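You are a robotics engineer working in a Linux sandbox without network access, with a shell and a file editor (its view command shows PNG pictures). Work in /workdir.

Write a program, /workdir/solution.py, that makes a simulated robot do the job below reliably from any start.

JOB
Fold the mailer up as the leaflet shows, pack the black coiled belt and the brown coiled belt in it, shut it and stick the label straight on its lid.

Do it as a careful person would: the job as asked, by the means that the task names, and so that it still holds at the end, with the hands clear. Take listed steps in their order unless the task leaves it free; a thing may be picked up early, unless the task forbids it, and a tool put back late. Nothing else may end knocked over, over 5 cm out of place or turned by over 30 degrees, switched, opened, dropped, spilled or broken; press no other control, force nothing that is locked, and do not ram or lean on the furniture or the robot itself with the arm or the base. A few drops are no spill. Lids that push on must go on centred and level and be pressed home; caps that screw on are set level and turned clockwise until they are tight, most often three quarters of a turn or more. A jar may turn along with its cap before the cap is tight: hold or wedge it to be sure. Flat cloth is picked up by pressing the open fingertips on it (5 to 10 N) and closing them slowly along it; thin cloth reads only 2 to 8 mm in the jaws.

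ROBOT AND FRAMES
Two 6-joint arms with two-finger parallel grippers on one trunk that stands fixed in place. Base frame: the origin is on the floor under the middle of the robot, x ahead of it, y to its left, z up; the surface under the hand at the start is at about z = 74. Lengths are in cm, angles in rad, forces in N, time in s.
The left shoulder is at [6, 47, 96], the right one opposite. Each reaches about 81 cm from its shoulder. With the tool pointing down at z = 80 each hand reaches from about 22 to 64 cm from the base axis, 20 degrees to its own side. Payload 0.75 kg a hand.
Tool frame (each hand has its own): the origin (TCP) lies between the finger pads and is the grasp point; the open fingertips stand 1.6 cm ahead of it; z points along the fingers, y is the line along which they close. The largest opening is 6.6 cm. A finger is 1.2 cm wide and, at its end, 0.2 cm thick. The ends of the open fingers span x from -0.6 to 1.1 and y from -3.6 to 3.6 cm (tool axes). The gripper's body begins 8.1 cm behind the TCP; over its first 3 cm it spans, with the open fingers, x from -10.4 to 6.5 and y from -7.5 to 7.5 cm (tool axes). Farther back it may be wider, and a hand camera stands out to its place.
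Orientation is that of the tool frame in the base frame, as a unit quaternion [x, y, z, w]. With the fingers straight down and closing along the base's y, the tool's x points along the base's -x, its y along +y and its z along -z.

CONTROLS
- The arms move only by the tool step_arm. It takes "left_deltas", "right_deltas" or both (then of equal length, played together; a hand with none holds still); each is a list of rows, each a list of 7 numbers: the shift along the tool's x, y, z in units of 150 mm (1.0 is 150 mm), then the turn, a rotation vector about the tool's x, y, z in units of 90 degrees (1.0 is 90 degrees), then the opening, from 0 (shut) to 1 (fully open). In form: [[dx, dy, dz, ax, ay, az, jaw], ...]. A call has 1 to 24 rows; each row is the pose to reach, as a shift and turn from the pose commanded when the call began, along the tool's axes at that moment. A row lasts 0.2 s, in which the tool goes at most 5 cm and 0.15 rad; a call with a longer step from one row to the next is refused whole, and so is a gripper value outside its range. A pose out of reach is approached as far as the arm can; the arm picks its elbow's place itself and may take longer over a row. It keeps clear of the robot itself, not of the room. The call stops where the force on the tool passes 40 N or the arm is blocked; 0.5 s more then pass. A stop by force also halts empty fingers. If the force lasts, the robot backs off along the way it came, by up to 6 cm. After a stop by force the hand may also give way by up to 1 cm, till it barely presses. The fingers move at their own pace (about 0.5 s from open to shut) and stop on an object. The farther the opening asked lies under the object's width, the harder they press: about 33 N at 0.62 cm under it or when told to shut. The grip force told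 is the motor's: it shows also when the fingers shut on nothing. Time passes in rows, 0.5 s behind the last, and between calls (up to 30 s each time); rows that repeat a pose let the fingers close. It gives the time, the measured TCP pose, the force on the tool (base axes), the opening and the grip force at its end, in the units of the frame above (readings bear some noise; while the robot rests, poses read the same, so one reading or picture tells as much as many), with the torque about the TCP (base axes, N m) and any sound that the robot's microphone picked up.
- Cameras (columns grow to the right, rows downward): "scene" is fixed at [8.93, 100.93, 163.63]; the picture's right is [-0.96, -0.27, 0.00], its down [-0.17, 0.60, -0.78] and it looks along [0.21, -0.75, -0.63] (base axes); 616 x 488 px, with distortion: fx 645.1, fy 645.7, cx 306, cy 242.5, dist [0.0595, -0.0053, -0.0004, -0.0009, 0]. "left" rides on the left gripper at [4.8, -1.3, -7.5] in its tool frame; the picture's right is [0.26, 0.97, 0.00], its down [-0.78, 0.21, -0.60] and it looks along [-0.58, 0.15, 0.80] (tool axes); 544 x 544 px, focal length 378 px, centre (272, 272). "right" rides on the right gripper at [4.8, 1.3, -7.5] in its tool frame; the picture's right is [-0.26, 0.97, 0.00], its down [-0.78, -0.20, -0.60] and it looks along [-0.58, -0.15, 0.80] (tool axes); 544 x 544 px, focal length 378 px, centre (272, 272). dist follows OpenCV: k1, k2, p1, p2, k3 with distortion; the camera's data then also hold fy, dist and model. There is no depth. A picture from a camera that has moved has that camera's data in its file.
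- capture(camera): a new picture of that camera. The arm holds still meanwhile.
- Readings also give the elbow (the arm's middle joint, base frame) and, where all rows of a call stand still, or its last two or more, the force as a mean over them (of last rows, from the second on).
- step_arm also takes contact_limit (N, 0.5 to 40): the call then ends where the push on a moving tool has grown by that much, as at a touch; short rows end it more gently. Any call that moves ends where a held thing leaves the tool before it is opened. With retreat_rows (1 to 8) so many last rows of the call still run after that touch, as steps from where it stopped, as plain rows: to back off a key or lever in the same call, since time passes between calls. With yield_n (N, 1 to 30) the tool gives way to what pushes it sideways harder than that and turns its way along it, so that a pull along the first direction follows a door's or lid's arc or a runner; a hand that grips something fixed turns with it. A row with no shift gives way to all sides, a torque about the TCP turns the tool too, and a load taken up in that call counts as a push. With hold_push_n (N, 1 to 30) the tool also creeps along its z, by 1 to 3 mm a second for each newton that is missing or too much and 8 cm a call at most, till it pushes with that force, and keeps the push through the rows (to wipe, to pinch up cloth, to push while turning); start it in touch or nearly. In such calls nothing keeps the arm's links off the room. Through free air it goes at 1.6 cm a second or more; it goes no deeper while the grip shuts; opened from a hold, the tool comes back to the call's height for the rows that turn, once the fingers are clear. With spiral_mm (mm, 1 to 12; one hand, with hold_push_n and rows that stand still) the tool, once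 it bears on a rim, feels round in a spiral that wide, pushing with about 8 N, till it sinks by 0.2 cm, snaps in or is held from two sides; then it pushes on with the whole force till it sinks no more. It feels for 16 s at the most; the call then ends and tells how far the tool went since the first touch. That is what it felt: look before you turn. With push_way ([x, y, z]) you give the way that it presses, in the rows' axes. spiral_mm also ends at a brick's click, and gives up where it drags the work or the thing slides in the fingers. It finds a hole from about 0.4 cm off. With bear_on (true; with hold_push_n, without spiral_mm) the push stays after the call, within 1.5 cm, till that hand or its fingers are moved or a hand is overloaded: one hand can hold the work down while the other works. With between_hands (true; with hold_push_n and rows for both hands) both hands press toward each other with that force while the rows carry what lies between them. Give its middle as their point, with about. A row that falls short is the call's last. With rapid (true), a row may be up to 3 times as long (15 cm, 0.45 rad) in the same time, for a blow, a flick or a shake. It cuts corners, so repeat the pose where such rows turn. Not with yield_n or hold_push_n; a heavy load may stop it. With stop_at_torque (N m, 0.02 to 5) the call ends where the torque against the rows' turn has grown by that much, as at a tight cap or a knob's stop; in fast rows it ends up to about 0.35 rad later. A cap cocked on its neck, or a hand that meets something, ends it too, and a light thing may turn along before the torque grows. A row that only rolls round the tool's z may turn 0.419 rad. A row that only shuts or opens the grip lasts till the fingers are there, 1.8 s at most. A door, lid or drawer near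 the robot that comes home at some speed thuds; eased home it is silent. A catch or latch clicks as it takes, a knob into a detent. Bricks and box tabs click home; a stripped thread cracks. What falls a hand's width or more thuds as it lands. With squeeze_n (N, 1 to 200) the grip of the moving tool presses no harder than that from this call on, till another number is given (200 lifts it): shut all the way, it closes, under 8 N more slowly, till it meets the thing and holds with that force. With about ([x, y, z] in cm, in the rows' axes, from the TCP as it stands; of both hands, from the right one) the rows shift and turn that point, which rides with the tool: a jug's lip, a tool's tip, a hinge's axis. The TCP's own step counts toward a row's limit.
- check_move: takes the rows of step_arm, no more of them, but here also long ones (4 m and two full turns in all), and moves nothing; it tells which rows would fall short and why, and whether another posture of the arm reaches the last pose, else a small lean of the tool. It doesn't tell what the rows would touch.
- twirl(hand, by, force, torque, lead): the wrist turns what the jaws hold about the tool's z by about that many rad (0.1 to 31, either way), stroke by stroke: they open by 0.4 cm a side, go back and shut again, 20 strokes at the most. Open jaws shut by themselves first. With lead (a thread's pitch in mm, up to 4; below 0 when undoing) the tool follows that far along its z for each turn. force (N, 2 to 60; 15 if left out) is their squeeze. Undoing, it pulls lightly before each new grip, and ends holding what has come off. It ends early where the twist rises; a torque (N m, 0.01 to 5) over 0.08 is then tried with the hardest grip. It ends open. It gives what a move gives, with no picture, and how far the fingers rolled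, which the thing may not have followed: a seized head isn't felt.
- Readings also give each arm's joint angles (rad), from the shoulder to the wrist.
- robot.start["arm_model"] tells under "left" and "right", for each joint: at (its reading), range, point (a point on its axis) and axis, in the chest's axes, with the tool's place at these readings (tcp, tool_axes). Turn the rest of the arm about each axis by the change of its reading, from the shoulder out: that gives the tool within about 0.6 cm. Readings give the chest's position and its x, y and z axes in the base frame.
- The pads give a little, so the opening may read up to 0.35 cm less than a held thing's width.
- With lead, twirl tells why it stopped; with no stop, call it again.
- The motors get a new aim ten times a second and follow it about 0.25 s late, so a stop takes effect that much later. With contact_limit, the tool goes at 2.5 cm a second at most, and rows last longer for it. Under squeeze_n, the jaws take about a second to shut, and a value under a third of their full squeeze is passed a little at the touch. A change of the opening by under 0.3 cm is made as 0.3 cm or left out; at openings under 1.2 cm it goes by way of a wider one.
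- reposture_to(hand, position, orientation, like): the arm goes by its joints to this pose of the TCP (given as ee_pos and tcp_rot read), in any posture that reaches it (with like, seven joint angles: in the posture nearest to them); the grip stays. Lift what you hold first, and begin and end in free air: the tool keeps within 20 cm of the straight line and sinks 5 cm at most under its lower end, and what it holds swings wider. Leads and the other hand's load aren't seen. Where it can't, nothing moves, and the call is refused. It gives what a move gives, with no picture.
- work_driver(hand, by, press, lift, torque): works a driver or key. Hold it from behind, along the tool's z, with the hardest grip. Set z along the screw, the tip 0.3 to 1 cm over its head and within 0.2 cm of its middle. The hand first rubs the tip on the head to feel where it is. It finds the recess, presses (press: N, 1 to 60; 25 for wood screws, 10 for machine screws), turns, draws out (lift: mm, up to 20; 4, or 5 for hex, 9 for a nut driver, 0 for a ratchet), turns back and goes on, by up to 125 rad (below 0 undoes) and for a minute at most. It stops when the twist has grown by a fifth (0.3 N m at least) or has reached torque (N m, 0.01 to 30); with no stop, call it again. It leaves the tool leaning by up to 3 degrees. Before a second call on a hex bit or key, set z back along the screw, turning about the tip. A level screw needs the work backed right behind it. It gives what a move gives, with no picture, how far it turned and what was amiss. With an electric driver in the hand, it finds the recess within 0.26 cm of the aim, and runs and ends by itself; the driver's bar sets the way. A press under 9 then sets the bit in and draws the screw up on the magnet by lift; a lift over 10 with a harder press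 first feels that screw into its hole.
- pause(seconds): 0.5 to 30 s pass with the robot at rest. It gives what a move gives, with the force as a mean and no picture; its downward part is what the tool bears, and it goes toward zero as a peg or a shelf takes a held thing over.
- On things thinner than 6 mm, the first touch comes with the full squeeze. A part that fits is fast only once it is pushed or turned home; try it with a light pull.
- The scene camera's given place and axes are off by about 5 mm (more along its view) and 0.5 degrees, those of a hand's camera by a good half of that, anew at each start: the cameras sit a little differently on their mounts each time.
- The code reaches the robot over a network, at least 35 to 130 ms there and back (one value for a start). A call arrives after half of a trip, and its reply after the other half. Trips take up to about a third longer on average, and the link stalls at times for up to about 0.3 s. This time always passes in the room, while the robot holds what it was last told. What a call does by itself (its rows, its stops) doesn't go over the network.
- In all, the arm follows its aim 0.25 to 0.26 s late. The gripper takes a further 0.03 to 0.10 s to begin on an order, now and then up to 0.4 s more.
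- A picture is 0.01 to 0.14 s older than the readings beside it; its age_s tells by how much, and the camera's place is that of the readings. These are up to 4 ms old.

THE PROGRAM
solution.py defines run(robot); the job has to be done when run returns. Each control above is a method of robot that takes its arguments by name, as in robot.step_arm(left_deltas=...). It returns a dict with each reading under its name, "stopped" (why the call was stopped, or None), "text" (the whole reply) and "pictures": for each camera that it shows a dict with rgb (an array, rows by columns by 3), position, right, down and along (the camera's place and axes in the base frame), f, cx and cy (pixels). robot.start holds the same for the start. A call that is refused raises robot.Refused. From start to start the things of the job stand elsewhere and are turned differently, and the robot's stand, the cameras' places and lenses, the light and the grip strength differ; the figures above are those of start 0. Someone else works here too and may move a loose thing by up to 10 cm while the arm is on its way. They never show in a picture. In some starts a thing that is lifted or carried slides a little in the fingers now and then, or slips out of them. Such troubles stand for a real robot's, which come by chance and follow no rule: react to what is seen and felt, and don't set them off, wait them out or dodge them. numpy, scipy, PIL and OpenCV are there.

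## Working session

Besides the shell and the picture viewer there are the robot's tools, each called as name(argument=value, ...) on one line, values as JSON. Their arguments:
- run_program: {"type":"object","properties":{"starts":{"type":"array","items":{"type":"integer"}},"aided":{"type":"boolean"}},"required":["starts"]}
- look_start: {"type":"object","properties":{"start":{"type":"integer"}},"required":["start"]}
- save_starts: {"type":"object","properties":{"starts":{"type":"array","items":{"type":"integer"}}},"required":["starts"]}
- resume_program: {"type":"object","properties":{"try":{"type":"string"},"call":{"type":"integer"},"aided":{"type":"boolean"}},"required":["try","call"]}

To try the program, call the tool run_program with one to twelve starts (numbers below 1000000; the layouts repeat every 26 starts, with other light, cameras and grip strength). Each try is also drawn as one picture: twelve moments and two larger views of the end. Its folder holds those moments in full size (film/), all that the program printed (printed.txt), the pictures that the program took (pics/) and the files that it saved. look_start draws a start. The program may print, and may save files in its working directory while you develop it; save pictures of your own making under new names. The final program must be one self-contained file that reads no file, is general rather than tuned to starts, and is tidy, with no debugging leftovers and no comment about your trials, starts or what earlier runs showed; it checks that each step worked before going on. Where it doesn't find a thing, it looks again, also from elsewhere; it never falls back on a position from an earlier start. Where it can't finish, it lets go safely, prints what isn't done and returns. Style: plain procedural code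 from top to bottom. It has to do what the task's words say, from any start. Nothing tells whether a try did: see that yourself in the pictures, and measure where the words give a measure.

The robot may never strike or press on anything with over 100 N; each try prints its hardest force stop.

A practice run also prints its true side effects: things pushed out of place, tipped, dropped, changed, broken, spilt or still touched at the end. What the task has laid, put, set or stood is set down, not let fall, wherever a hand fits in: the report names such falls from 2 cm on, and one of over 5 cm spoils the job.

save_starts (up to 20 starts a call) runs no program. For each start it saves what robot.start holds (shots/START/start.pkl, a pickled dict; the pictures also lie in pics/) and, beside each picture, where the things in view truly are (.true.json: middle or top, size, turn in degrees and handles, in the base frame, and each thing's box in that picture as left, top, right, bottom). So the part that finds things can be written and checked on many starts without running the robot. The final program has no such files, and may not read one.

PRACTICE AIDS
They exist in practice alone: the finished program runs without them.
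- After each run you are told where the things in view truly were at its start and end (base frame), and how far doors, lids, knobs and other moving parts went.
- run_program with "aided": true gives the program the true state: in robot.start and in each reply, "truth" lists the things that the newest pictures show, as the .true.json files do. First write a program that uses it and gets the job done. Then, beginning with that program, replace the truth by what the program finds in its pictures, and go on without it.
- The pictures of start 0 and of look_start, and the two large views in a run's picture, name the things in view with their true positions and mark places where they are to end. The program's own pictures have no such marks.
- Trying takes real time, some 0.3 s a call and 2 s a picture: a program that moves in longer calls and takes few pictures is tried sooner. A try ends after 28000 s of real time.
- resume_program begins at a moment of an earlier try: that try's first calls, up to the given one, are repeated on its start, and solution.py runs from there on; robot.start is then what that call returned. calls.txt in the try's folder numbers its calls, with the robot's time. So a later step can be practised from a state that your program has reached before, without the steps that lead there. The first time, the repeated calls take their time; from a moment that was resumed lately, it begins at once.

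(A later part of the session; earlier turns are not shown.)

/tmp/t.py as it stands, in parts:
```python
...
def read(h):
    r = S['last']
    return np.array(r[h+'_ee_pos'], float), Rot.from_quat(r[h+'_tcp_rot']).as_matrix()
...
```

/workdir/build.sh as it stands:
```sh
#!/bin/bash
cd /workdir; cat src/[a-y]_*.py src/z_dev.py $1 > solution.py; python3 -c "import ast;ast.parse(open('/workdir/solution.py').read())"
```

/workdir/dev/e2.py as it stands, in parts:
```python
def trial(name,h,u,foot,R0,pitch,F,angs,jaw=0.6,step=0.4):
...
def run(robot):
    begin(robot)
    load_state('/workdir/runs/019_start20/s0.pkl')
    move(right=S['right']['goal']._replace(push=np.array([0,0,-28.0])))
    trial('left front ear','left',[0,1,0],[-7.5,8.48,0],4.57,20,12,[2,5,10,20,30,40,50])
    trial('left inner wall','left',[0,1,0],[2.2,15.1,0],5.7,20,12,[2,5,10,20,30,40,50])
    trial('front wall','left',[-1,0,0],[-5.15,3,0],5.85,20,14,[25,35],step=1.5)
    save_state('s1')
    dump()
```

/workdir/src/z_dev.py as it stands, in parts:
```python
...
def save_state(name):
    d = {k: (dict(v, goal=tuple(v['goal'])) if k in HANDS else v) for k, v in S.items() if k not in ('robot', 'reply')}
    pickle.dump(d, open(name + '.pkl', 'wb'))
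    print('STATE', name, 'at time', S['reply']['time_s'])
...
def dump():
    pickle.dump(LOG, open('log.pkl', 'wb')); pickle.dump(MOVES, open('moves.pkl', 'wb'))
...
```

```bash
cd /workdir && python3 - <<'E'
s=open('dev/e2.py').read()
s=s[:s.index("    trial('left front ear'")]+"""    trial('left back ear','left',[0,1,0],[7.5,8.48,0],4.57,45,12,[2,5,10,20,30,40,50],jaw=1.0)
    trial('left inner wall','left',[0,1,0],[2.2,15.1,0],5.7,45,12,[2,5,10,20,30,40,50],jaw=1.0)
    trial('left lid wing','left',[0,1,0],[17,7.7,0],4.85,45,12,[2,5,10,20,30,40,50],jaw=0.6)
    save_state('s1')
    dump()
"""
open('dev/e2.py','w').write(s)
E
./build.sh dev/e2.py
```

```text
(no output)
```

resume_program(try="019_start20", call=47, aided=true)

```text
start 20: the program ran to its end; ended at 129 s after 36 calls; force stops 0; side effects: pk box is still touched; picture: runs/024_start20/film.png
truly, at the start (base frame, cm): mailer middle [33.8, 1.6, 74.1], turned -84.0 degrees; coiled belt middle [61.7, 25.5, 74.9], turned -159.0 degrees; mailer inside top [34.2, 1.7, 74.3], turned -84.0 degrees; coiled belt middle [31.9, 36.9, 74.9], turned 130.0 degrees; label middle [37.5, -29.2, 81.5], turned -101.0 degrees; mailer left inner wall middle [32.0, 19.8, 74.1], turned to -0.0 degrees (shut 90.0, open 0.0); mailer left wall top middle [32.3, 16.6, 74.1], turned to -0.0 degrees (shut 90.0, open 0.0); mailer left back ear middle [40.7, 13.1, 74.1], turned to 0.0 degrees (shut 90.0, open 0.0); mailer left outer wall middle [32.6, 13.4, 74.1], turned to -0.0 degrees (shut 90.0, open 0.0); coiled belt middle [48.4, 30.8, 74.9], turned -130.0 degrees; mailer left lid wing middle [48.8, 13.0, 74.1], turned to 0.0 degrees (shut 90.0, open 0.0); mailer right front ear middle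 [26.9, -9.9, 74.1], turned to -0.0 degrees (shut 90.0, open 0.0); mailer left front ear middle [24.8, 11.5, 74.1], turned to -0.0 degrees (shut 90.0, open 0.0); mailer right outer wall middle [35.0, -10.1, 74.1], turned to -0.0 degrees (shut 90.0, open 0.0); mailer right wall top middle [35.3, -13.4, 74.1], turned to -0.0 degrees (shut 90.0, open 0.0); mailer front wall middle [25.8, 0.8, 74.1], turned to 0.0 degrees (shut 90.0, open 0.0)
truly, at the end (base frame, cm): mailer middle [40.1, 2.9, 74.1], turned -86.0 degrees; coiled belt middle [61.7, 25.5, 74.9], turned -159.0 degrees; mailer inside top [40.5, 3.0, 74.3], turned -86.0 degrees; coiled belt middle [31.9, 36.9, 74.9], turned 130.0 degrees; label middle [37.5, -29.2, 81.5], turned -101.0 degrees; mailer left lid wing middle [55.4, 13.9, 74.2], turned to -0.0 degrees (shut 90.0, open 0.0); mailer right outer wall middle [41.0, -8.8, 74.2], turned to 0.0 degrees (shut 90.0, open 0.0); mailer right back ear middle [48.8, -7.2, 74.2], turned to 0.0 degrees (shut 90.0, open 0.0); mailer back wall middle [48.2, 3.5, 74.2], turned to 0.0 degrees (shut 90.0, open 0.0); mailer right wall top middle [41.2, -12.1, 74.2], turned to -0.0 degrees (shut 90.0, open 0.0); mailer left back ear middle [47.3, 14.2, 74.2], turned to 0.0 degrees (shut 90.0, open 0.0); mailer right front ear middle [32.9, -8.4, 74.2], turned to 0.0 degrees (shut 90.0, open 0.0); mailer right inner wall middle [41.4, -15.3, 74.2], turned to -0.0 degrees (shut 90.0, open 0.0); mailer front wall middle [32.1, 2.4, 74.2], turned to 0.0 degrees (shut 90.0, open 0.0); mailer right lid wing middle [56.8, -5.7, 74.2], turned to 0.0 degrees (shut 90.0, open 0.0); mailer lid middle [56.1, 4.1, 74.2], turned to -0.0 degrees (shut 90.0, open 0.0)
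truly, parts that move: mailer left inner wall turns from 90 (shut) to 0 (open) degrees: -0 at the start, -0 to -0 on the way, -0 at the end; mailer left wall top turns from 90 (shut) to 0 (open) degrees: -0 at the start, -0 to -0 on the way, -0 at the end; mailer left back ear turns from 90 (shut) to 0 (open) degrees: 0 at the start, 0 to 0 on the way, 0 at the end; mailer left outer wall turns from 90 (shut) to 0 (open) degrees: -0 at the start, -0 to -0 on the way, 0 at the end; mailer left lid wing turns from 90 (shut) to 0 (open) degrees: 0 at the start, 0 to 0 on the way, -0 at the end; mailer right front ear turns from 90 (shut) to 0 (open) degrees: -0 at the start, -0 to -0 on the way, 0 at the end; mailer left front ear turns from 90 (shut) to 0 (open) degrees: -0 at the start, -0 to -0 on the way, -0 at the end; mailer right outer wall turns from 90 (shut) to 0 (open) degrees: -0 at the start, -0 to -0 on the way, 0 at the end
(row 2: joint 6 at its end (1 is at the shoulder); short by 0.5 cm and 0.017 rad)
   a 2 nan nan tip -0.52 16.28 r 16.15 [ 5.82 -4.4  -2.1 ]
  !! SLACK None left -0.19 [43.49 18.36 93.58] [-0.4   0.26  1.84 -0.9   0.88 -3.14]
  !! t=108 None left hand out of reach, approached as far as the arm can : row 2 (row 2: joint 6 at its end (1 is at the shoulder); short by 0.6 cm and 0.017 rad)
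   a 5 nan nan tip -0.29 16.90 r 16.76 [ 5.65 -3.99 -2.  ]
  !! SLACK None left -0.19 [43.22 18.59 94.14] [-0.39  0.24  1.85 -0.89  0.88 -3.14]
  !! t=109 None left hand out of reach, approached as far as the arm can : row 2 (row 2: joint 6 at its end (1 is at the shoulder); short by 0.6 cm and 0.017 rad)
   a 10 nan nan tip 0.05 17.44 r 17.30 [ 4.48 -3.41 -1.8 ]
  !! SLACK None left -0.19 [42.93 18.84 94.83] [-0.39  0.22  1.86 -0.89  0.89 -3.14]
  !! t=110 None left hand out of reach, approached as far as the arm can : row 2 (row 2: joint 6 at its end (1 is at the shoulder); short by 0.5 cm and 0.017 rad)
   a 20 nan nan tip 0.24 18.20 r 18.06 [ 5.33 -4.27 -1.6 ]
  !! SLACK None left -0.19 [42.64 19.05 95.63] [-0.39  0.19  1.86 -0.89  0.9  -3.14]
  !! t=111 None left hand out of reach, approached as far as the arm can : row 2 (row 2: joint 6 at its end (1 is at the shoulder); short by 0.5 cm and 0.017 rad)
   a 30 nan nan tip 0.56 18.66 r 18.52 [ 5.29 -3.36 -1.4 ]
  !! SLACK None left -0.19 [42.27 19.25 96.27] [-0.38  0.17  1.87 -0.88  0.92 -3.14]
  !! t=112 None left hand out of reach, approached as far as the arm can : row 2 (row 2: joint 6 at its end (1 is at the shoulder); short by 0.5 cm and 0.017 rad)
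   a 40 nan nan tip 0.96 19.10 r 18.99 [ 6.17 -3.62 -2.  ]
  !! SLACK None left -0.19 [41.98 19.25 96.87] [-0.38  0.16  1.87 -0.88  0.93  3.14]
  !! t=113 None left hand out of reach, approached as far as the arm can : row 2 (row 2: joint 6 at its end (1 is at the shoulder); short by 0.6 cm and 0.017 rad)
   a 50 nan nan tip 1.16 19.76 r 19.65 [ 5.61 -2.98 -1.9 ]
  !! SLACK None left -0.17 [41.65 19.65 97.2 ] [-0.37  0.14  1.89 -0.89  0.94 -3.12]
  !! t=114 None left hand out of reach, approached as far as the arm can : row 1 (row 1: joint 6 at its end (1 is at the shoulder); short by 0.7 cm and 0.035 rad)
   released nan nan
  !! SLACK None left -0.0 [ 42.27  18.21 100.06] [-0.42  0.13  1.78 -0.78  0.97  2.95]
left lid wing 45 12 z0 0.56 in 4.76 0.60 [-2.03  4.14 -1.8 ]
   a 2 -0.0 nan tip 3.66 1.67 r 3.96 [ 0.2  -0.01 -3.9 ]
   released -0.0 nan
STATE s1 at time 129.3
```

```bash
cd /workdir && ls . src dev runs && cat src/a_core.py
```

```text
.:
build.sh
dev
pics
runs
shots
solution.py
src
start0
tmp

dev:
aid.py
base0.py
e1.py
e2.py
e3.py
e4.py
fing.py
fing2.py
fit0.py
fit1.py
fit2.py
fit3.py
geo.py
kfit.py
kfit2.py
kfit3.py
kin.py
sheet.py
top.py

runs:
003_start0
004_start0
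005_start19
006_start20
007_start20
008_start20
009_start20
010_start20
010_start23
010_start6
011_start20
012_start20
013_start20
013_start3
014_start20
015_start20
016_start20
017_start20
018_start20
019_start20
020_start20
021_start20
022_start20
023_start20
024_start20

src:
a_core.py
b_vision.py
c_setup.py
d_hold.py
z_dev.py
"""Fold a roll-end mailer, pack two coiled belts in it, shut it and label it.

Lengths are in cm.  The box frame has its origin on the table under the middle of the
mailer's floor, X towards the lid, Y to the left and Z up.
"""
from collections import namedtuple

import cv2
import numpy as np
from scipy.ndimage import map_coordinates
from scipy.optimize import least_squares
from scipy.spatial.transform import Rotation

HANDS = ('left', 'right')
SIDE = {'left': 1, 'right': -1}
OTHER = {'left': 'right', 'right': 'left'}
TABLE = 74.0
S = {}
# A hand's true place and axes, its opening, and the force that it is to exert (base frame).
Pose = namedtuple('Pose', 'p R jaw push', defaults=[np.zeros(3)])


class Trouble(Exception):
    """A step did not work out."""


# ---------------------------------------------------------------- geometry

def unit(v):
    v = np.asarray(v, float)
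    return v / np.linalg.norm(v)


def rot(axis, a):
    c, s = np.cos(a), np.sin(a)
    return np.array([[[1, 0, 0], [0, c, -s], [0, s, c]],
                     [[c, 0, s], [0, 1, 0], [-s, 0, c]],
                     [[c, -s, 0], [s, c, 0], [0, 0, 1]]][axis], float)


def turn(v):
    return cv2.Rodrigues(np.asarray(v, float))[0]


def turn_of(R):
    return Rotation.from_matrix(R).as_rotvec()


def frame(z, y):
    """Tool axes with the fingers along z that close as nearly along y as can be."""
    z = unit(z)
    y = unit(np.asarray(y, float) - z * np.dot(y, z))
    return np.column_stack([np.cross(y, z), y, z])


def wrap(a):
    return (a + np.pi) % (2 * np.pi) - np.pi


def sin(deg):
    return np.sin(np.radians(deg))


def cos(deg):
    return np.cos(np.radians(deg))


DOWN = frame([0, 0, -1], [0, 1, 0])

# ---------------------------------------------------------------- arm model

UPPER, FORE, WRIST, KINK = 30.594, 30.0, 19.97, 0.1974
STIFFNESS = 100 * np.array([300, 300, 300, 80, 80, 80.0])
GAP = 6.59
TIP_X, TIP_Z = 0.31, 1.65


def shoulder(h):
    return np.array([6.0, 47.0 * SIDE[h], 96.0])


def forward(h, q):
    """TCP and tool axes at these joint angles."""
    waist = rot(2, q[0])
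    fore = waist @ rot(1, q[1] + q[2])
    R = fore @ rot(2, q[3]) @ rot(1, q[4]) @ rot(2, q[5])
    upper = waist @ rot(1, q[1] + KINK)
    return shoulder(h) + UPPER * upper[:, 2] + FORE * fore[:, 2] + WRIST * R[:, 2], R


def inverse(h, p, R):
    """Joint angles for a pose, elbow up and wrist bent forward."""
    w = p - WRIST * R[:, 2] - shoulder(h)
    d = min(np.linalg.norm(w), UPPER + FORE - 1e-3)
    q0 = np.arctan2(w[1], w[0])
    q1 = (np.arctan2(np.hypot(w[0], w[1]), w[2]) - KINK
          - np.arccos((UPPER ** 2 + d * d - FORE ** 2) / (2 * UPPER * d)))
    q2 = np.pi + KINK - np.arccos((UPPER ** 2 + FORE ** 2 - d * d) / (2 * UPPER * FORE))
    E = (rot(2, q0) @ rot(1, q1 + q2)).T @ R
    return np.array([q0, q1, q2, np.arctan2(E[1, 2], E[0, 2]), np.arccos(np.clip(E[2, 2], -1, 1)),
                     np.arctan2(E[2, 1], -E[2, 0])])


def slack(h, p, R):
    """How far a pose lies inside what the arm does well; below 0 it lies outside."""
    q = inverse(h, p, R)
    reach = np.linalg.norm(p - WRIST * R[:, 2] - shoulder(h))
    return min((59.6 - reach) / 10, 1.15 - q[1], 2.95 - q[2], 2.6 - abs(q[3]), q[4] - 0.15,
               2.1 - q[4], 2.95 - abs(q[5]))


def joint_error(cal, q):
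    """True joint angles minus their readings."""
    e = cal[:6].copy()
    e[1] += cal[12] * (np.sin(q[1] + KINK) - 0.7)
    e[2] += cal[13] * (np.sin(q[1] + q[2]) - 0.9)
    return e


def read_pose(h):
    r = S['reply']
    return np.array(r[h + '_ee_pos'], float), Rotation.from_quat(r[h + '_tcp_rot']).as_matrix()


def read_joints(h):
    return inverse(h, *read_pose(h))


def true_pose(h):
    """Where the hand really is, by the calibrated model."""
    q = read_joints(h)
    return forward(h, q + joint_error(S[h]['cal'], q))


# ---------------------------------------------------------------- moving

def begin(robot):
    S.clear()
    S.update(robot=robot, reply=robot.start, sounds=[])
    for h in HANDS:
        S[h] = dict(cal=np.zeros(14), goal=Pose(None, None, min(1.0, robot.start[h + '_finger_gap'] / GAP)))
        resync(h)


def resync(h):
    """At the start and after a stop the robot aims at where the hand is."""
    arm = S[h]
    arm.update(sent=read_pose(h), q=read_joints(h), way=np.zeros(6), goal=Pose(*true_pose(h), arm['goal'].jaw))


def command_for(h, pose):
    """What to ask for so that the hand truly gets to a pose and pushes there, for all friction and sag."""
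    arm = S[h]
    q = inverse(h, pose.p, pose.R)
    q = q - joint_error(arm['cal'], q - arm['cal'][:6])
    if np.any(pose.push):
        ends = [p + TIP_Z * R[:, 2] for p, R in (forward(h, q + d) for d in 1e-4 * np.eye(7, 6))]
        q = q + (np.array(ends[:6]) - ends[6]) @ pose.push / 1e-4 / STIFFNESS
    arm['way'] = np.clip(arm['way'] + wrap(q - arm['q']) / 0.0015, -1, 1)
    arm['q'] = q
    load = np.sin(q[1] + KINK) + 0.6 * np.sin(q[1] + q[2])
    friction = np.array([2.7, 4.5 + 7 * load, 7.2, 2, 2.5, 2]) / 1000
    return forward(h, q + friction * arm['way'] - [0, (13 * load - 8.5) / 1000, 0, 0, 0, 0])


def between(a, b, t):
    return Pose(a.p + (b.p - a.p) * t, a.R @ turn(turn_of(a.R.T @ b.R) * t), a.jaw + (b.jaw - a.jaw) * t,
                a.push + (b.push - a.push) * t)


def rows_for(a, b, step):
    return max(1, int(np.ceil(max(np.linalg.norm(b.p - a.p) / step, abs(b.jaw - a.jaw) / 0.5,
                                  np.linalg.norm(b.push - a.push) / 6,
                                  np.linalg.norm(turn_of(a.R.T @ b.R)) / min(0.11, 0.1 * step)))))


def send(paths, **options):
    """Play equally long lists of poses, one a row.  Returns False if they were cut short."""
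    commands = {h: [(*command_for(h, pose), pose.jaw) for pose in path] for h, path in paths.items()}
    for h, path in paths.items():
        S[h]['goal'] = path[-1]
    for first in range(0, len(path), 24):
        rows = {}
        for h, poses in commands.items():
            p0, R0 = S[h]['sent']
            chunk = poses[first:first + 24]
            rows[h + '_deltas'] = [[*(R0.T @ (p - p0) / 15), *(turn_of(R0.T @ R) / (np.pi / 2)),
                                    float(np.clip(jaw, 0, 1))] for p, R, jaw in chunk]
            S[h]['sent'] = chunk[-1][:2]
        reply = S['reply'] = S['robot'].step_arm(**rows, **options)
        note(reply)
        if reply['stopped'] or any('out of reach' in key for key in reply):
            for h in paths:
                resync(h)
            return False
    return True


def move(step=3.0, rest=0, options=None, **ways):
    """Lead one hand or both through poses, by at most `step` cm a row."""
    ways = {h: way if isinstance(way, list) else [way] for h, way in ways.items()}
    legs = max(len(way) for way in ways.values())
    ways = {h: [S[h]['goal']] + way + [way[-1]] * (legs - len(way)) for h, way in ways.items()}
    paths = {h: [] for h in ways}
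    for k in range(legs):
        n = max(rows_for(way[k], way[k + 1], step) for way in ways.values())
        for h, way in ways.items():
            paths[h] += [between(way[k], way[k + 1], (i + 1) / n) for i in range(n)]
    for h, path in paths.items():
        path += [path[-1]] * rest
        check_path(h, path)
    return send(paths, **(options or {}))


# ---------------------------------------------------------------- the box frame

def box_axes():
    return rot(2, S['box'][2])


def to_base(point):
    return np.array([*S['box'][:2], TABLE]) + box_axes() @ np.asarray(point, float)


def to_box(point):
    return (np.asarray(point, float) - [*S['box'][:2], TABLE]) @ box_axes()


def tip_in_tool(jaw, finger):
    return np.array([TIP_X, finger * jaw * GAP / 2, TIP_Z])


def at(point, R, jaw=0.0, finger=0, push=(0, 0, 0)):
    """The pose that puts a fingertip (0: the middle of both) at a point; all in the box frame."""
    R = box_axes() @ R
    return Pose(to_base(point) - R @ tip_in_tool(jaw, finger), R, jaw, box_axes() @ push)


def tip(h, finger=0):
    """Where a fingertip is now, in the box frame."""
    p, R = true_pose(h)
    return to_box(p + R @ tip_in_tool(S['reply'][h + '_finger_gap'] / GAP, finger))
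```

```bash
cd /workdir && cat src/d_hold.py src/z_dev.py dev/e2.py && head -70 runs/024_start20/printed.txt
```

```text
# ---------------------------------------------------------------- holding and sliding the mailer

def lowest(R):
    """How far the lowest corner of a fingertip lies under its middle."""
    return 0.48 * abs(R[2, 0]) + 0.2 * abs(R[2, 1])


def touch_down(h, point, R, jaw, finger=0):
    """Set a fingertip on the surface at a point; returns the height at which it reads there."""
    level = np.array([point[0], point[1], point[2] + lowest(R)])
    move(**{h: at(level + [0, 0, 1.4], R, jaw, finger)})
    move(step=0.4, **{h: at(level - [0, 0, 0.35], R, jaw, finger)})
    return tip(h, finger)[2]


def hold(h, x, y, R, jaw=0.0, force=20):
    """Press the mailer on the table."""
    move(**{h: at([x, y, 9], R, jaw)})
    z = touch_down(h, [x, y, CARD], R, jaw)
    move(**{h: at([x, y, z], R, jaw, push=[0, 0, -force])})


def lift_off(h, height=9.0):
    goal = S[h]['goal']
    eased = goal._replace(push=np.zeros(3))
    move(**{h: [eased, eased._replace(p=goal.p + [0, 0, 1]), eased._replace(p=goal.p + [0, 0, height])]})


def slide(h, box):
    """Drag the mailer with the hand that presses it."""
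    old, goal = np.array(S['box']), S[h]['goal']
    p, R = true_pose(h)
    spot, heading = to_box(p + TIP_Z * R[:, 2]), R[:, 1]
    local, axes = to_box(goal.p), box_axes().T @ goal.R
    way = []
    for t in np.linspace(0, 1, 9)[1:]:
        S['box'] = old + t * (box - old)
        way.append(goal._replace(p=to_base(local), R=box_axes() @ axes))
    move(step=0.8, **{h: way})
    p, R = true_pose(h)
    angle = old[2] + wrap(np.arctan2(R[1, 1], R[0, 1]) - np.arctan2(heading[1], heading[0]))
    S['box'] = np.r_[(p + TIP_Z * R[:, 2] - rot(2, angle) @ spot)[:2], angle]
import pickle, time
np.set_printoptions(precision=2, suppress=True, linewidth=160)
LOG = []
MOVES = []
def keep(view, reply):
    LOG.append(dict(name=view['name'], rgb=reply['pictures'][view['name']]['rgb'], view={k: v for k, v in view.items() if k not in ('rgb', 'grey', 'warm')},
                    truth=reply.get('truth'), box=np.array(S.get('box', [0, 0, 0])), tag=S.get('tag'), t=S['reply']['time_s'], hands={h: (*true_pose(h), S['reply'][h+'_finger_gap']/GAP) for h in HANDS}))
    if reply.get('truth'): S['truth'] = reply['truth']
def note(reply):
    S['calls'] = S.get('calls', 0) + 1
    MOVES.append({h: dict(sent=S[h]['sent'], read=read_pose(h), F=reply[h+'_contact_force'], T=reply[h+'_torque'], goal=tuple(S[h]['goal']), true=true_pose(h), stopped=reply['stopped'] or any('out of reach' in k for k in reply), way=S[h]['way'].copy(), tag=S.get('tag')) for h in HANDS})
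    if reply.get('truth'): S['truth'] = reply['truth']
    for k in reply:
        if k not in S['robot'].start and not any(w in k for w in ('mean force', 'joints allow', 'truth', 'stops so far')): print('  !! t=%.0f' % reply['time_s'], S.get('tag'), k, ':', reply[k])
def check_path(h, path):
    s = [slack(h, p, R) for p, R, *j in path]
    if min(s) < 0:
        p, R, *j = path[int(np.argmin(s))]; print('  !! SLACK', S.get('tag'), h, round(min(s), 2), p, inverse(h, p, R))
def T():
    return {t['name']: t for t in S.get('truth') or S['robot'].start.get('truth') or []}
def true_box():
    m = T()['mailer']; return np.array([*m['centre'][:2], np.radians(m['yaw'] + 90)])
def angles(tag='', cams=('scene',)):
    if not S['robot'].start.get('truth'): return
    seen = {}
    for c in cams:
        look(c); seen.update(T())
    m = seen.get('mailer')
    sh = lambda n: ''.join(w[0] for w in n.split()[1:]) if n != 'mailer lid' else 'lid'
    print(tag, 't=%.0f' % S['reply']['time_s'], '(%.1f %.1f %.1f y%d t%d)' % (*to_box(m['centre']), m['yaw'] + 90 - np.degrees(S['box'][2]), m['tilt']) if m else '',
          ' '.join('%s=%.0f' % (sh(n), t['now']) for n, t in sorted(seen.items()) if 'now' in t and abs(t['now']) > 0.9))
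def force(h):
    return box_axes().T @ np.array(S['reply'][h + '_contact_force'])
def save_state(name):
    d = {k: (dict(v, goal=tuple(v['goal'])) if k in HANDS else v) for k, v in S.items() if k not in ('robot', 'reply')}
    pickle.dump(d, open(name + '.pkl', 'wb'))
    print('STATE', name, 'at time', S['reply']['time_s'])
def load_state(path):
    S.update(pickle.load(open(path, 'rb')))
    for h in HANDS: S[h]['goal'] = Pose(*S[h]['goal'])
def dump():
    pickle.dump(LOG, open('log.pkl', 'wb')); pickle.dump(MOVES, open('moves.pkl', 'wb'))
def fix(tag='', cams=('scene', 'left', 'right')):
    """aided: box pose from the truth"""
    seen = {}
    for c in cams:
        look(c); seen.update(T())
        if 'mailer' in seen and c != cams[-1] and len(seen) > 9: break
    m = seen['mailer']; b = np.array([*m['centre'][:2], np.radians(m['yaw'] + 90)])
    S['box'] = b + S.get('gauge', [0.24, -0.27, -0.003])
    print(tag, 'box', S['box'])
from scipy.spatial import cKDTree
def _frustum(a, b, d=0.8):
    """a, b: (x0,x1,y0,y1,z) end rectangles"""
    a, b = np.array(a, float), np.array(b, float); out = []
    n = max(2, int(abs(a[4] - b[4]) / d) + 1)
    for k, t in enumerate(np.linspace(0, 1, n)):
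        x0, x1, y0, y1, z = a + t * (b - a)
        xs = np.linspace(x0, x1, max(2, int(abs(x1 - x0) / d) + 1)); ys = np.linspace(y0, y1, max(2, int(abs(y1 - y0) / d) + 1))
        out += [(x, y, z) for i, x in enumerate(xs) for j, y in enumerate(ys) if k in (0, n - 1) or i in (0, len(xs) - 1) or j in (0, len(ys) - 1)]
    return np.array(out)
_FING = np.vstack([_frustum((-0.17, 0.79, 0, 0.2, 1.65), (-2.8, 2.8, 0, 2.8, -5), 0.5), _frustum((-2.8, 2.8, 0, 2.8, -5), (-2.8, 2.8, 0, 2.8, -7.4))])
_BODY = np.vstack([_frustum((-2.6, 2.6, -7.6, 7.6, -7.4), (-2.6, 2.6, -7.6, 7.6, -10.3)), _frustum((2.6, 6.5, -3, 3, -7), (2.6, 6.5, -3, 3, -9.5)),
                   _frustum((-11, -2.6, -2.2, 2.2, -9.5), (-11, -2.6, -2.2, 2.2, -13.5)), _frustum((-3.2, 3.2, -3.2, 3.2, -10.3), (-3.2, 3.2, -3.2, 3.2, -23), 1.2)])
def hand_cloud(pose):
    g = pose.jaw * GAP / 2
    f = _FING + [0, g, 0]
    return np.vstack([f, f * [1, -1, 1], _BODY]) @ pose.R.T + pose.p
def check_path(h, path):
    s = [slack(h, p, R) for p, R, *j in path]
    if min(s) < 0:
        p, R, *j = path[int(np.argmin(s))]; print('  !! SLACK', S.get('tag'), h, round(min(s), 2), p, inverse(h, p, R))
    tree = cKDTree(hand_cloud(S[OTHER[h]]['goal'])); worst = (9, None); low = 9
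    for pose in path[::-1][::2]:
        c = hand_cloud(pose); d = tree.query(c, distance_upper_bound=3)[0]
        if d.min() < worst[0]: worst = (d.min(), (c[d.argmin()] - pose.p) @ pose.R)
        low = min(low, c[-len(_BODY):, 2].min() - TABLE)
    if worst[0] < 1.2: print('  !! HANDS', S.get('tag'), h, round(worst[0], 1), 'at tool point', worst[1])
    if low < 1.0: print('  !! LOW BODY', S.get('tag'), h, round(low, 1))
def now(name):
    return T().get('mailer ' + name, {}).get('now', np.nan)
def trial(name,h,u,foot,R0,pitch,F,angs,jaw=0.6,step=0.4):
    u=np.array(u,float); foot=np.array(foot,float); Z=np.array([0,0,1.])
    R=frame(-u*sin(pitch)-Z*cos(pitch),-u); fg=-1
    if slack(h,*at(foot+u*R0,R)[:2])<slack(h,*at(foot+u*R0,R*[-1,-1,1])[:2]): R=R*[-1,-1,1]; fg=1
    P=lambda r,z,push=(0,0,0): at(foot+u*r+Z*z,R,jaw,fg,push)
    arc=lambda a,r,f=0,d=0: P(r*cos(a),z0+r*sin(a),-f*cos(a)*u-(f*sin(a)+d)*Z)
    move(**{h:[S[h]['goal']._replace(p=S[h]['goal'].p+[0,0,5]),P(R0+.6,8)]})
    z0=touch_down(h,foot+u*(R0+.6),R,jaw,fg); look(h)
    move(step=0.3,**{h:[P(R0-.1,z0,-F/2*u-12*Z),P(R0-.1,z0,-F*u-9*Z)]})
    t=tip(h,fg)-foot; print(name,pitch,F,'z0 %.2f in %.2f %.2f'%(z0,t@u,t[2]),force(h))
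    for a in angs:
        move(step=step,**{h:arc(a,R0-.1,F)}); t=tip(h,fg)-foot; n=now(name)
        print('   a',a,n,now('left wall top'),'tip %.2f %.2f r %.2f'%(t@u,t[2],np.hypot(t@u,t[2]-0.14)),force(h))
        if np.hypot(t@u,t[2])<R0-0.8: break
    move(step=1,**{h:[arc(a,R0),arc(a,R0+1.6)]}); print('   released',now(name),now('left wall top'))
def run(robot):
    begin(robot)
    load_state('/workdir/runs/019_start20/s0.pkl')
    move(right=S['right']['goal']._replace(push=np.array([0,0,-28.0])))
    trial('left back ear','left',[0,1,0],[7.5,8.48,0],4.57,45,12,[2,5,10,20,30,40,50],jaw=1.0)
    trial('left inner wall','left',[0,1,0],[2.2,15.1,0],5.7,45,12,[2,5,10,20,30,40,50],jaw=1.0)
    trial('left lid wing','left',[0,1,0],[17,7.7,0],4.85,45,12,[2,5,10,20,30,40,50],jaw=0.6)
    save_state('s1')
    dump()
  !! SLACK None left -0.15 [44.73 17.79 87.61] [-0.42  0.37  1.93 -1.14  0.66 -3.1 ]
  !! t=88 None left hand out of reach, approached as far as the arm can : row 3 (row 3: joint 6 at its end (1 is at the shoulder); short by 0.4 cm and 0.035 rad)
  !! SLACK None left -0.15 [44.44 18.02 86.7 ] [-0.42  0.37  1.96 -1.18  0.62 -3.1 ]
  !! t=89 None left hand out of reach, approached as far as the arm can : row 1 (row 1: joint 6 at its end (1 is at the shoulder); short by 2.2 cm and 0.087 rad)
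  !! SLACK None left -0.19 [44.41 18.13 86.99] [-0.42  0.36  1.96 -1.16  0.62 -3.14]
  !! t=90 None left hand out of reach, approached as far as the arm can : row 2 (row 2: joint 6 at its end (1 is at the shoulder); short by 0.5 cm and 0.017 rad)
  !! SLACK None left -0.19 [45.17 17.2  88.28] [-0.42  0.38  1.88 -1.08  0.69  3.14]
  !! t=91 None left hand out of reach, approached as far as the arm can : row 3 (row 3: joint 6 at its end (1 is at the shoulder); short by 0.3 cm and 0.035 rad)
left back ear 45 12 z0 10.83 in 7.40 10.78 [-4.37  2.1   0.  ]
  !! SLACK None left -0.19 [45.59 16.84 88.31] [-0.42  0.39  1.85 -1.05  0.71 -3.14]
  !! t=93 None left hand out of reach, approached as far as the arm can : row 3 (row 3: joint 6 at its end (1 is at the shoulder); short by 0.5 cm and 0.07 rad)
   a 2 0.0 -0.0 tip 6.61 10.98 r 12.69 [-4.72  2.92  1.1 ]
  !! SLACK None left -0.18 [45.8  16.38 88.51] [-0.43  0.4   1.82 -1.03  0.72  3.13]
  !! t=94 None left hand out of reach, approached as far as the arm can : row 3 (row 3: joint 6 at its end (1 is at the shoulder); short by 0.3 cm and 0.07 rad)
   a 5 0.0 nan tip 5.98 11.20 r 12.58 [-4.15  2.38  1.2 ]
  !! SLACK None left -0.18 [46.15 15.87 88.81] [-0.43  0.42  1.77 -1.    0.76  3.13]
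  !! t=95 None left hand out of reach, approached as far as the arm can : row 3 (row 3: joint 6 at its end (1 is at the shoulder); short by 0.2 cm and 0.07 rad)
   a 10 0.0 nan tip 5.32 11.46 r 12.51 [-5.64  2.58  1.1 ]
  !! SLACK None left -0.19 [46.42 15.33 89.3 ] [-0.44  0.43  1.74 -0.97  0.78  3.14]
  !! t=96 None left hand out of reach, approached as far as the arm can : row 2 (row 2: joint 6 at its end (1 is at the shoulder); short by 0.1 cm and 0.052 rad)
   a 20 0.0 nan tip 4.92 11.73 r 12.59 [-6.4   3.23  0.  ]
  !! SLACK None left -0.19 [46.57 14.9  89.86] [-0.44  0.43  1.71 -0.96  0.8  -3.14]
  !! t=97 None left hand out of reach, approached as far as the arm can : row 2 (row 2: joint 6 at its end (1 is at the shoulder); short by 0.1 cm and 0.052 rad)
   a 30 0.0 nan tip 4.52 12.03 r 12.73 [-4.97  3.64  1.3 ]
  !! SLACK None left -0.18 [46.67 14.48 90.34] [-0.45  0.44  1.69 -0.95  0.82  3.13]
  !! t=98 None left hand out of reach, approached as far as the arm can : row 3 (row 3: joint 6 at its end (1 is at the shoulder); short by 0.2 cm and 0.07 rad)
   a 40 0.0 nan tip 3.85 12.39 r 12.84 [-5.7   3.19  1.1 ]
  !! SLACK None left -0.19 [46.79 13.73 91.11] [-0.45  0.44  1.65 -0.93  0.84  3.14]
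  !! t=100 None left hand out of reach, approached as far as the arm can : row 3 (row 3: joint 6 at its end (1 is at the shoulder); short by 0.3 cm and 0.052 rad)
   a 50 0.0 nan tip 3.24 12.82 r 13.09 [-5.13  2.65  1.  ]
  !! SLACK None left -0.16 [46.78 13.58 91.04] [-0.46  0.45  1.64 -0.91  0.85  3.11]
  !! t=101 None left hand out of reach, approached as far as the arm can : row 1 (row 1: joint 6 at its end (1 is at the shoulder); short by 1.6 cm and 0.07 rad)
   released 0.0 nan
  !! SLACK None left -0.14 [44.43 17.37 91.46] [-0.4   0.34  1.81 -0.94  0.85 -3.09]
  !! t=102 None left hand out of reach, approached as far as the arm can : row 4 (row 4: joint 6 at its end (1 is at the shoulder); short by 3.1 cm and 0.035 rad)
  !! SLACK None left -0.18 [44.88 16.63 91.05] [-0.42  0.36  1.77 -0.92  0.85 -3.13]
  !! t=103 None left hand out of reach, approached as far as the arm can : row 1 (row 1: joint 6 at its end (1 is at the shoulder); short by 3.3 cm and 0.017 rad)
  !! SLACK None left -0.19 [44.94 16.39 91.12] [-0.43  0.37  1.77 -0.91  0.85 -3.14]
  !! t=104 None left hand out of reach, approached as far as the arm can : row 3 (row 3: joint 6 at its end (1 is at the shoulder); short by 0.7 cm and 0.017 rad)
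  !! SLACK None left -0.19 [44.17 17.56 92.79] [-0.41  0.3   1.8  -0.9   0.87  3.14]
  !! t=106 None left hand out of reach, approached as far as the arm can : row 3 (row 3: joint 6 at its end (1 is at the shoulder); short by 0.4 cm and 0.017 rad)
left inner wall 45 12 z0 15.34 in -0.95 15.53 [ 6.78 -3.46 -1.3 ]
  !! SLACK None left -0.19 [43.73 17.86 92.97] [-0.4   0.29  1.82 -0.9   0.87  3.14]
  !! t=107 None left hand out of reach, approached as far as the arm can : row 2 (row 2: joint 6 at its end (1 is at the shoulder); short by 0.5 cm and 0.017 rad)
   a 2 nan nan tip -0.52 16.28 r 16.15 [ 5.82 -4.4  -2.1 ]
  !! SLACK None left -0.19 [43.49 18.36 93.58] [-0.4   0.26  1.84 -0.9   0.88 -3.14]
  !! t=108 None left hand out of reach, approached as far as the arm can : row 2 (row 2: joint 6 at its end (1 is at the shoulder); short by 0.6 cm and 0.017 rad)
   a 5 nan nan tip -0.29 16.90 r 16.76 [ 5.65 -3.99 -2.  ]
  !! SLACK None left -0.19 [43.22 18.59 94.14] [-0.39  0.24  1.85 -0.89  0.88 -3.14]
  !! t=109 None left hand out of reach, approached as far as the arm can : row 2 (row 2: joint 6 at its end (1 is at the shoulder); short by 0.6 cm and 0.017 rad)
   a 10 nan nan tip 0.05 17.44 r 17.30 [ 4.48 -3.41 -1.8 ]
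  !! SLACK None left -0.19 [42.93 18.84 94.83] [-0.39  0.22  1.86 -0.89  0.89 -3.14]
  !! t=110 None left hand out of reach, approached as far as the arm can : row 2 (row 2: joint 6 at its end (1 is at the shoulder); short by 0.5 cm and 0.017 rad)
   a 20 nan nan tip 0.24 18.20 r 18.06 [ 5.33 -4.27 -1.6 ]
  !! SLACK None left -0.19 [42.64 19.05 95.63] [-0.39  0.19  1.86 -0.89  0.9  -3.14]
  !! t=111 None left hand out of reach, approached as far as the arm can : row 2 (row 2: joint 6 at its end (1 is at the shoulder); short by 0.5 cm and 0.017 rad)
   a 30 nan nan tip 0.56 18.66 r 18.52 [ 5.29 -3.36 -1.4 ]
  !! SLACK None left -0.19 [42.27 19.25 96.27] [-0.38  0.17  1.87 -0.88  0.92 -3.14]
  !! t=112 None left hand out of reach, approached as far as the arm can : row 2 (row 2: joint 6 at its end (1 is at the shoulder); short by 0.5 cm and 0.017 rad)
   a 40 nan nan tip 0.96 19.10 r 18.99 [ 6.17 -3.62 -2.  ]
  !! SLACK None left -0.19 [41.98 19.25 96.87] [-0.38  0.16  1.87 -0.88  0.93  3.14]
  !! t=113 None left hand out of reach, approached as far as the arm can : row 2 (row 2: joint 6 at its end (1 is at the shoulder); short by 0.6 cm and 0.017 rad)
   a 50 nan nan tip 1.16 19.76 r 19.65 [ 5.61 -2.98 -1.9 ]
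  !! SLACK None left -0.17 [41.65 19.65 97.2 ] [-0.37  0.14  1.89 -0.89  0.94 -3.12]
  !! t=114 None left hand out of reach, approached as far as the arm can : row 1 (row 1: joint 6 at its end (1 is at the shoulder); short by 0.7 cm and 0.035 rad)
   released nan nan
  !! SLACK None left -0.0 [ 42.27  18.21 100.06] [-0.42  0.13  1.78 -0.78  0.97  2.95]
left lid wing 45 12 z0 0.56 in 4.76 0.60 [-2.03  4.14 -1.8 ]
   a 2 -0.0 nan tip 3.66 1.67 r 3.96 [ 0.2  -0.01 -3.9 ]
   released -0.0 nan
```

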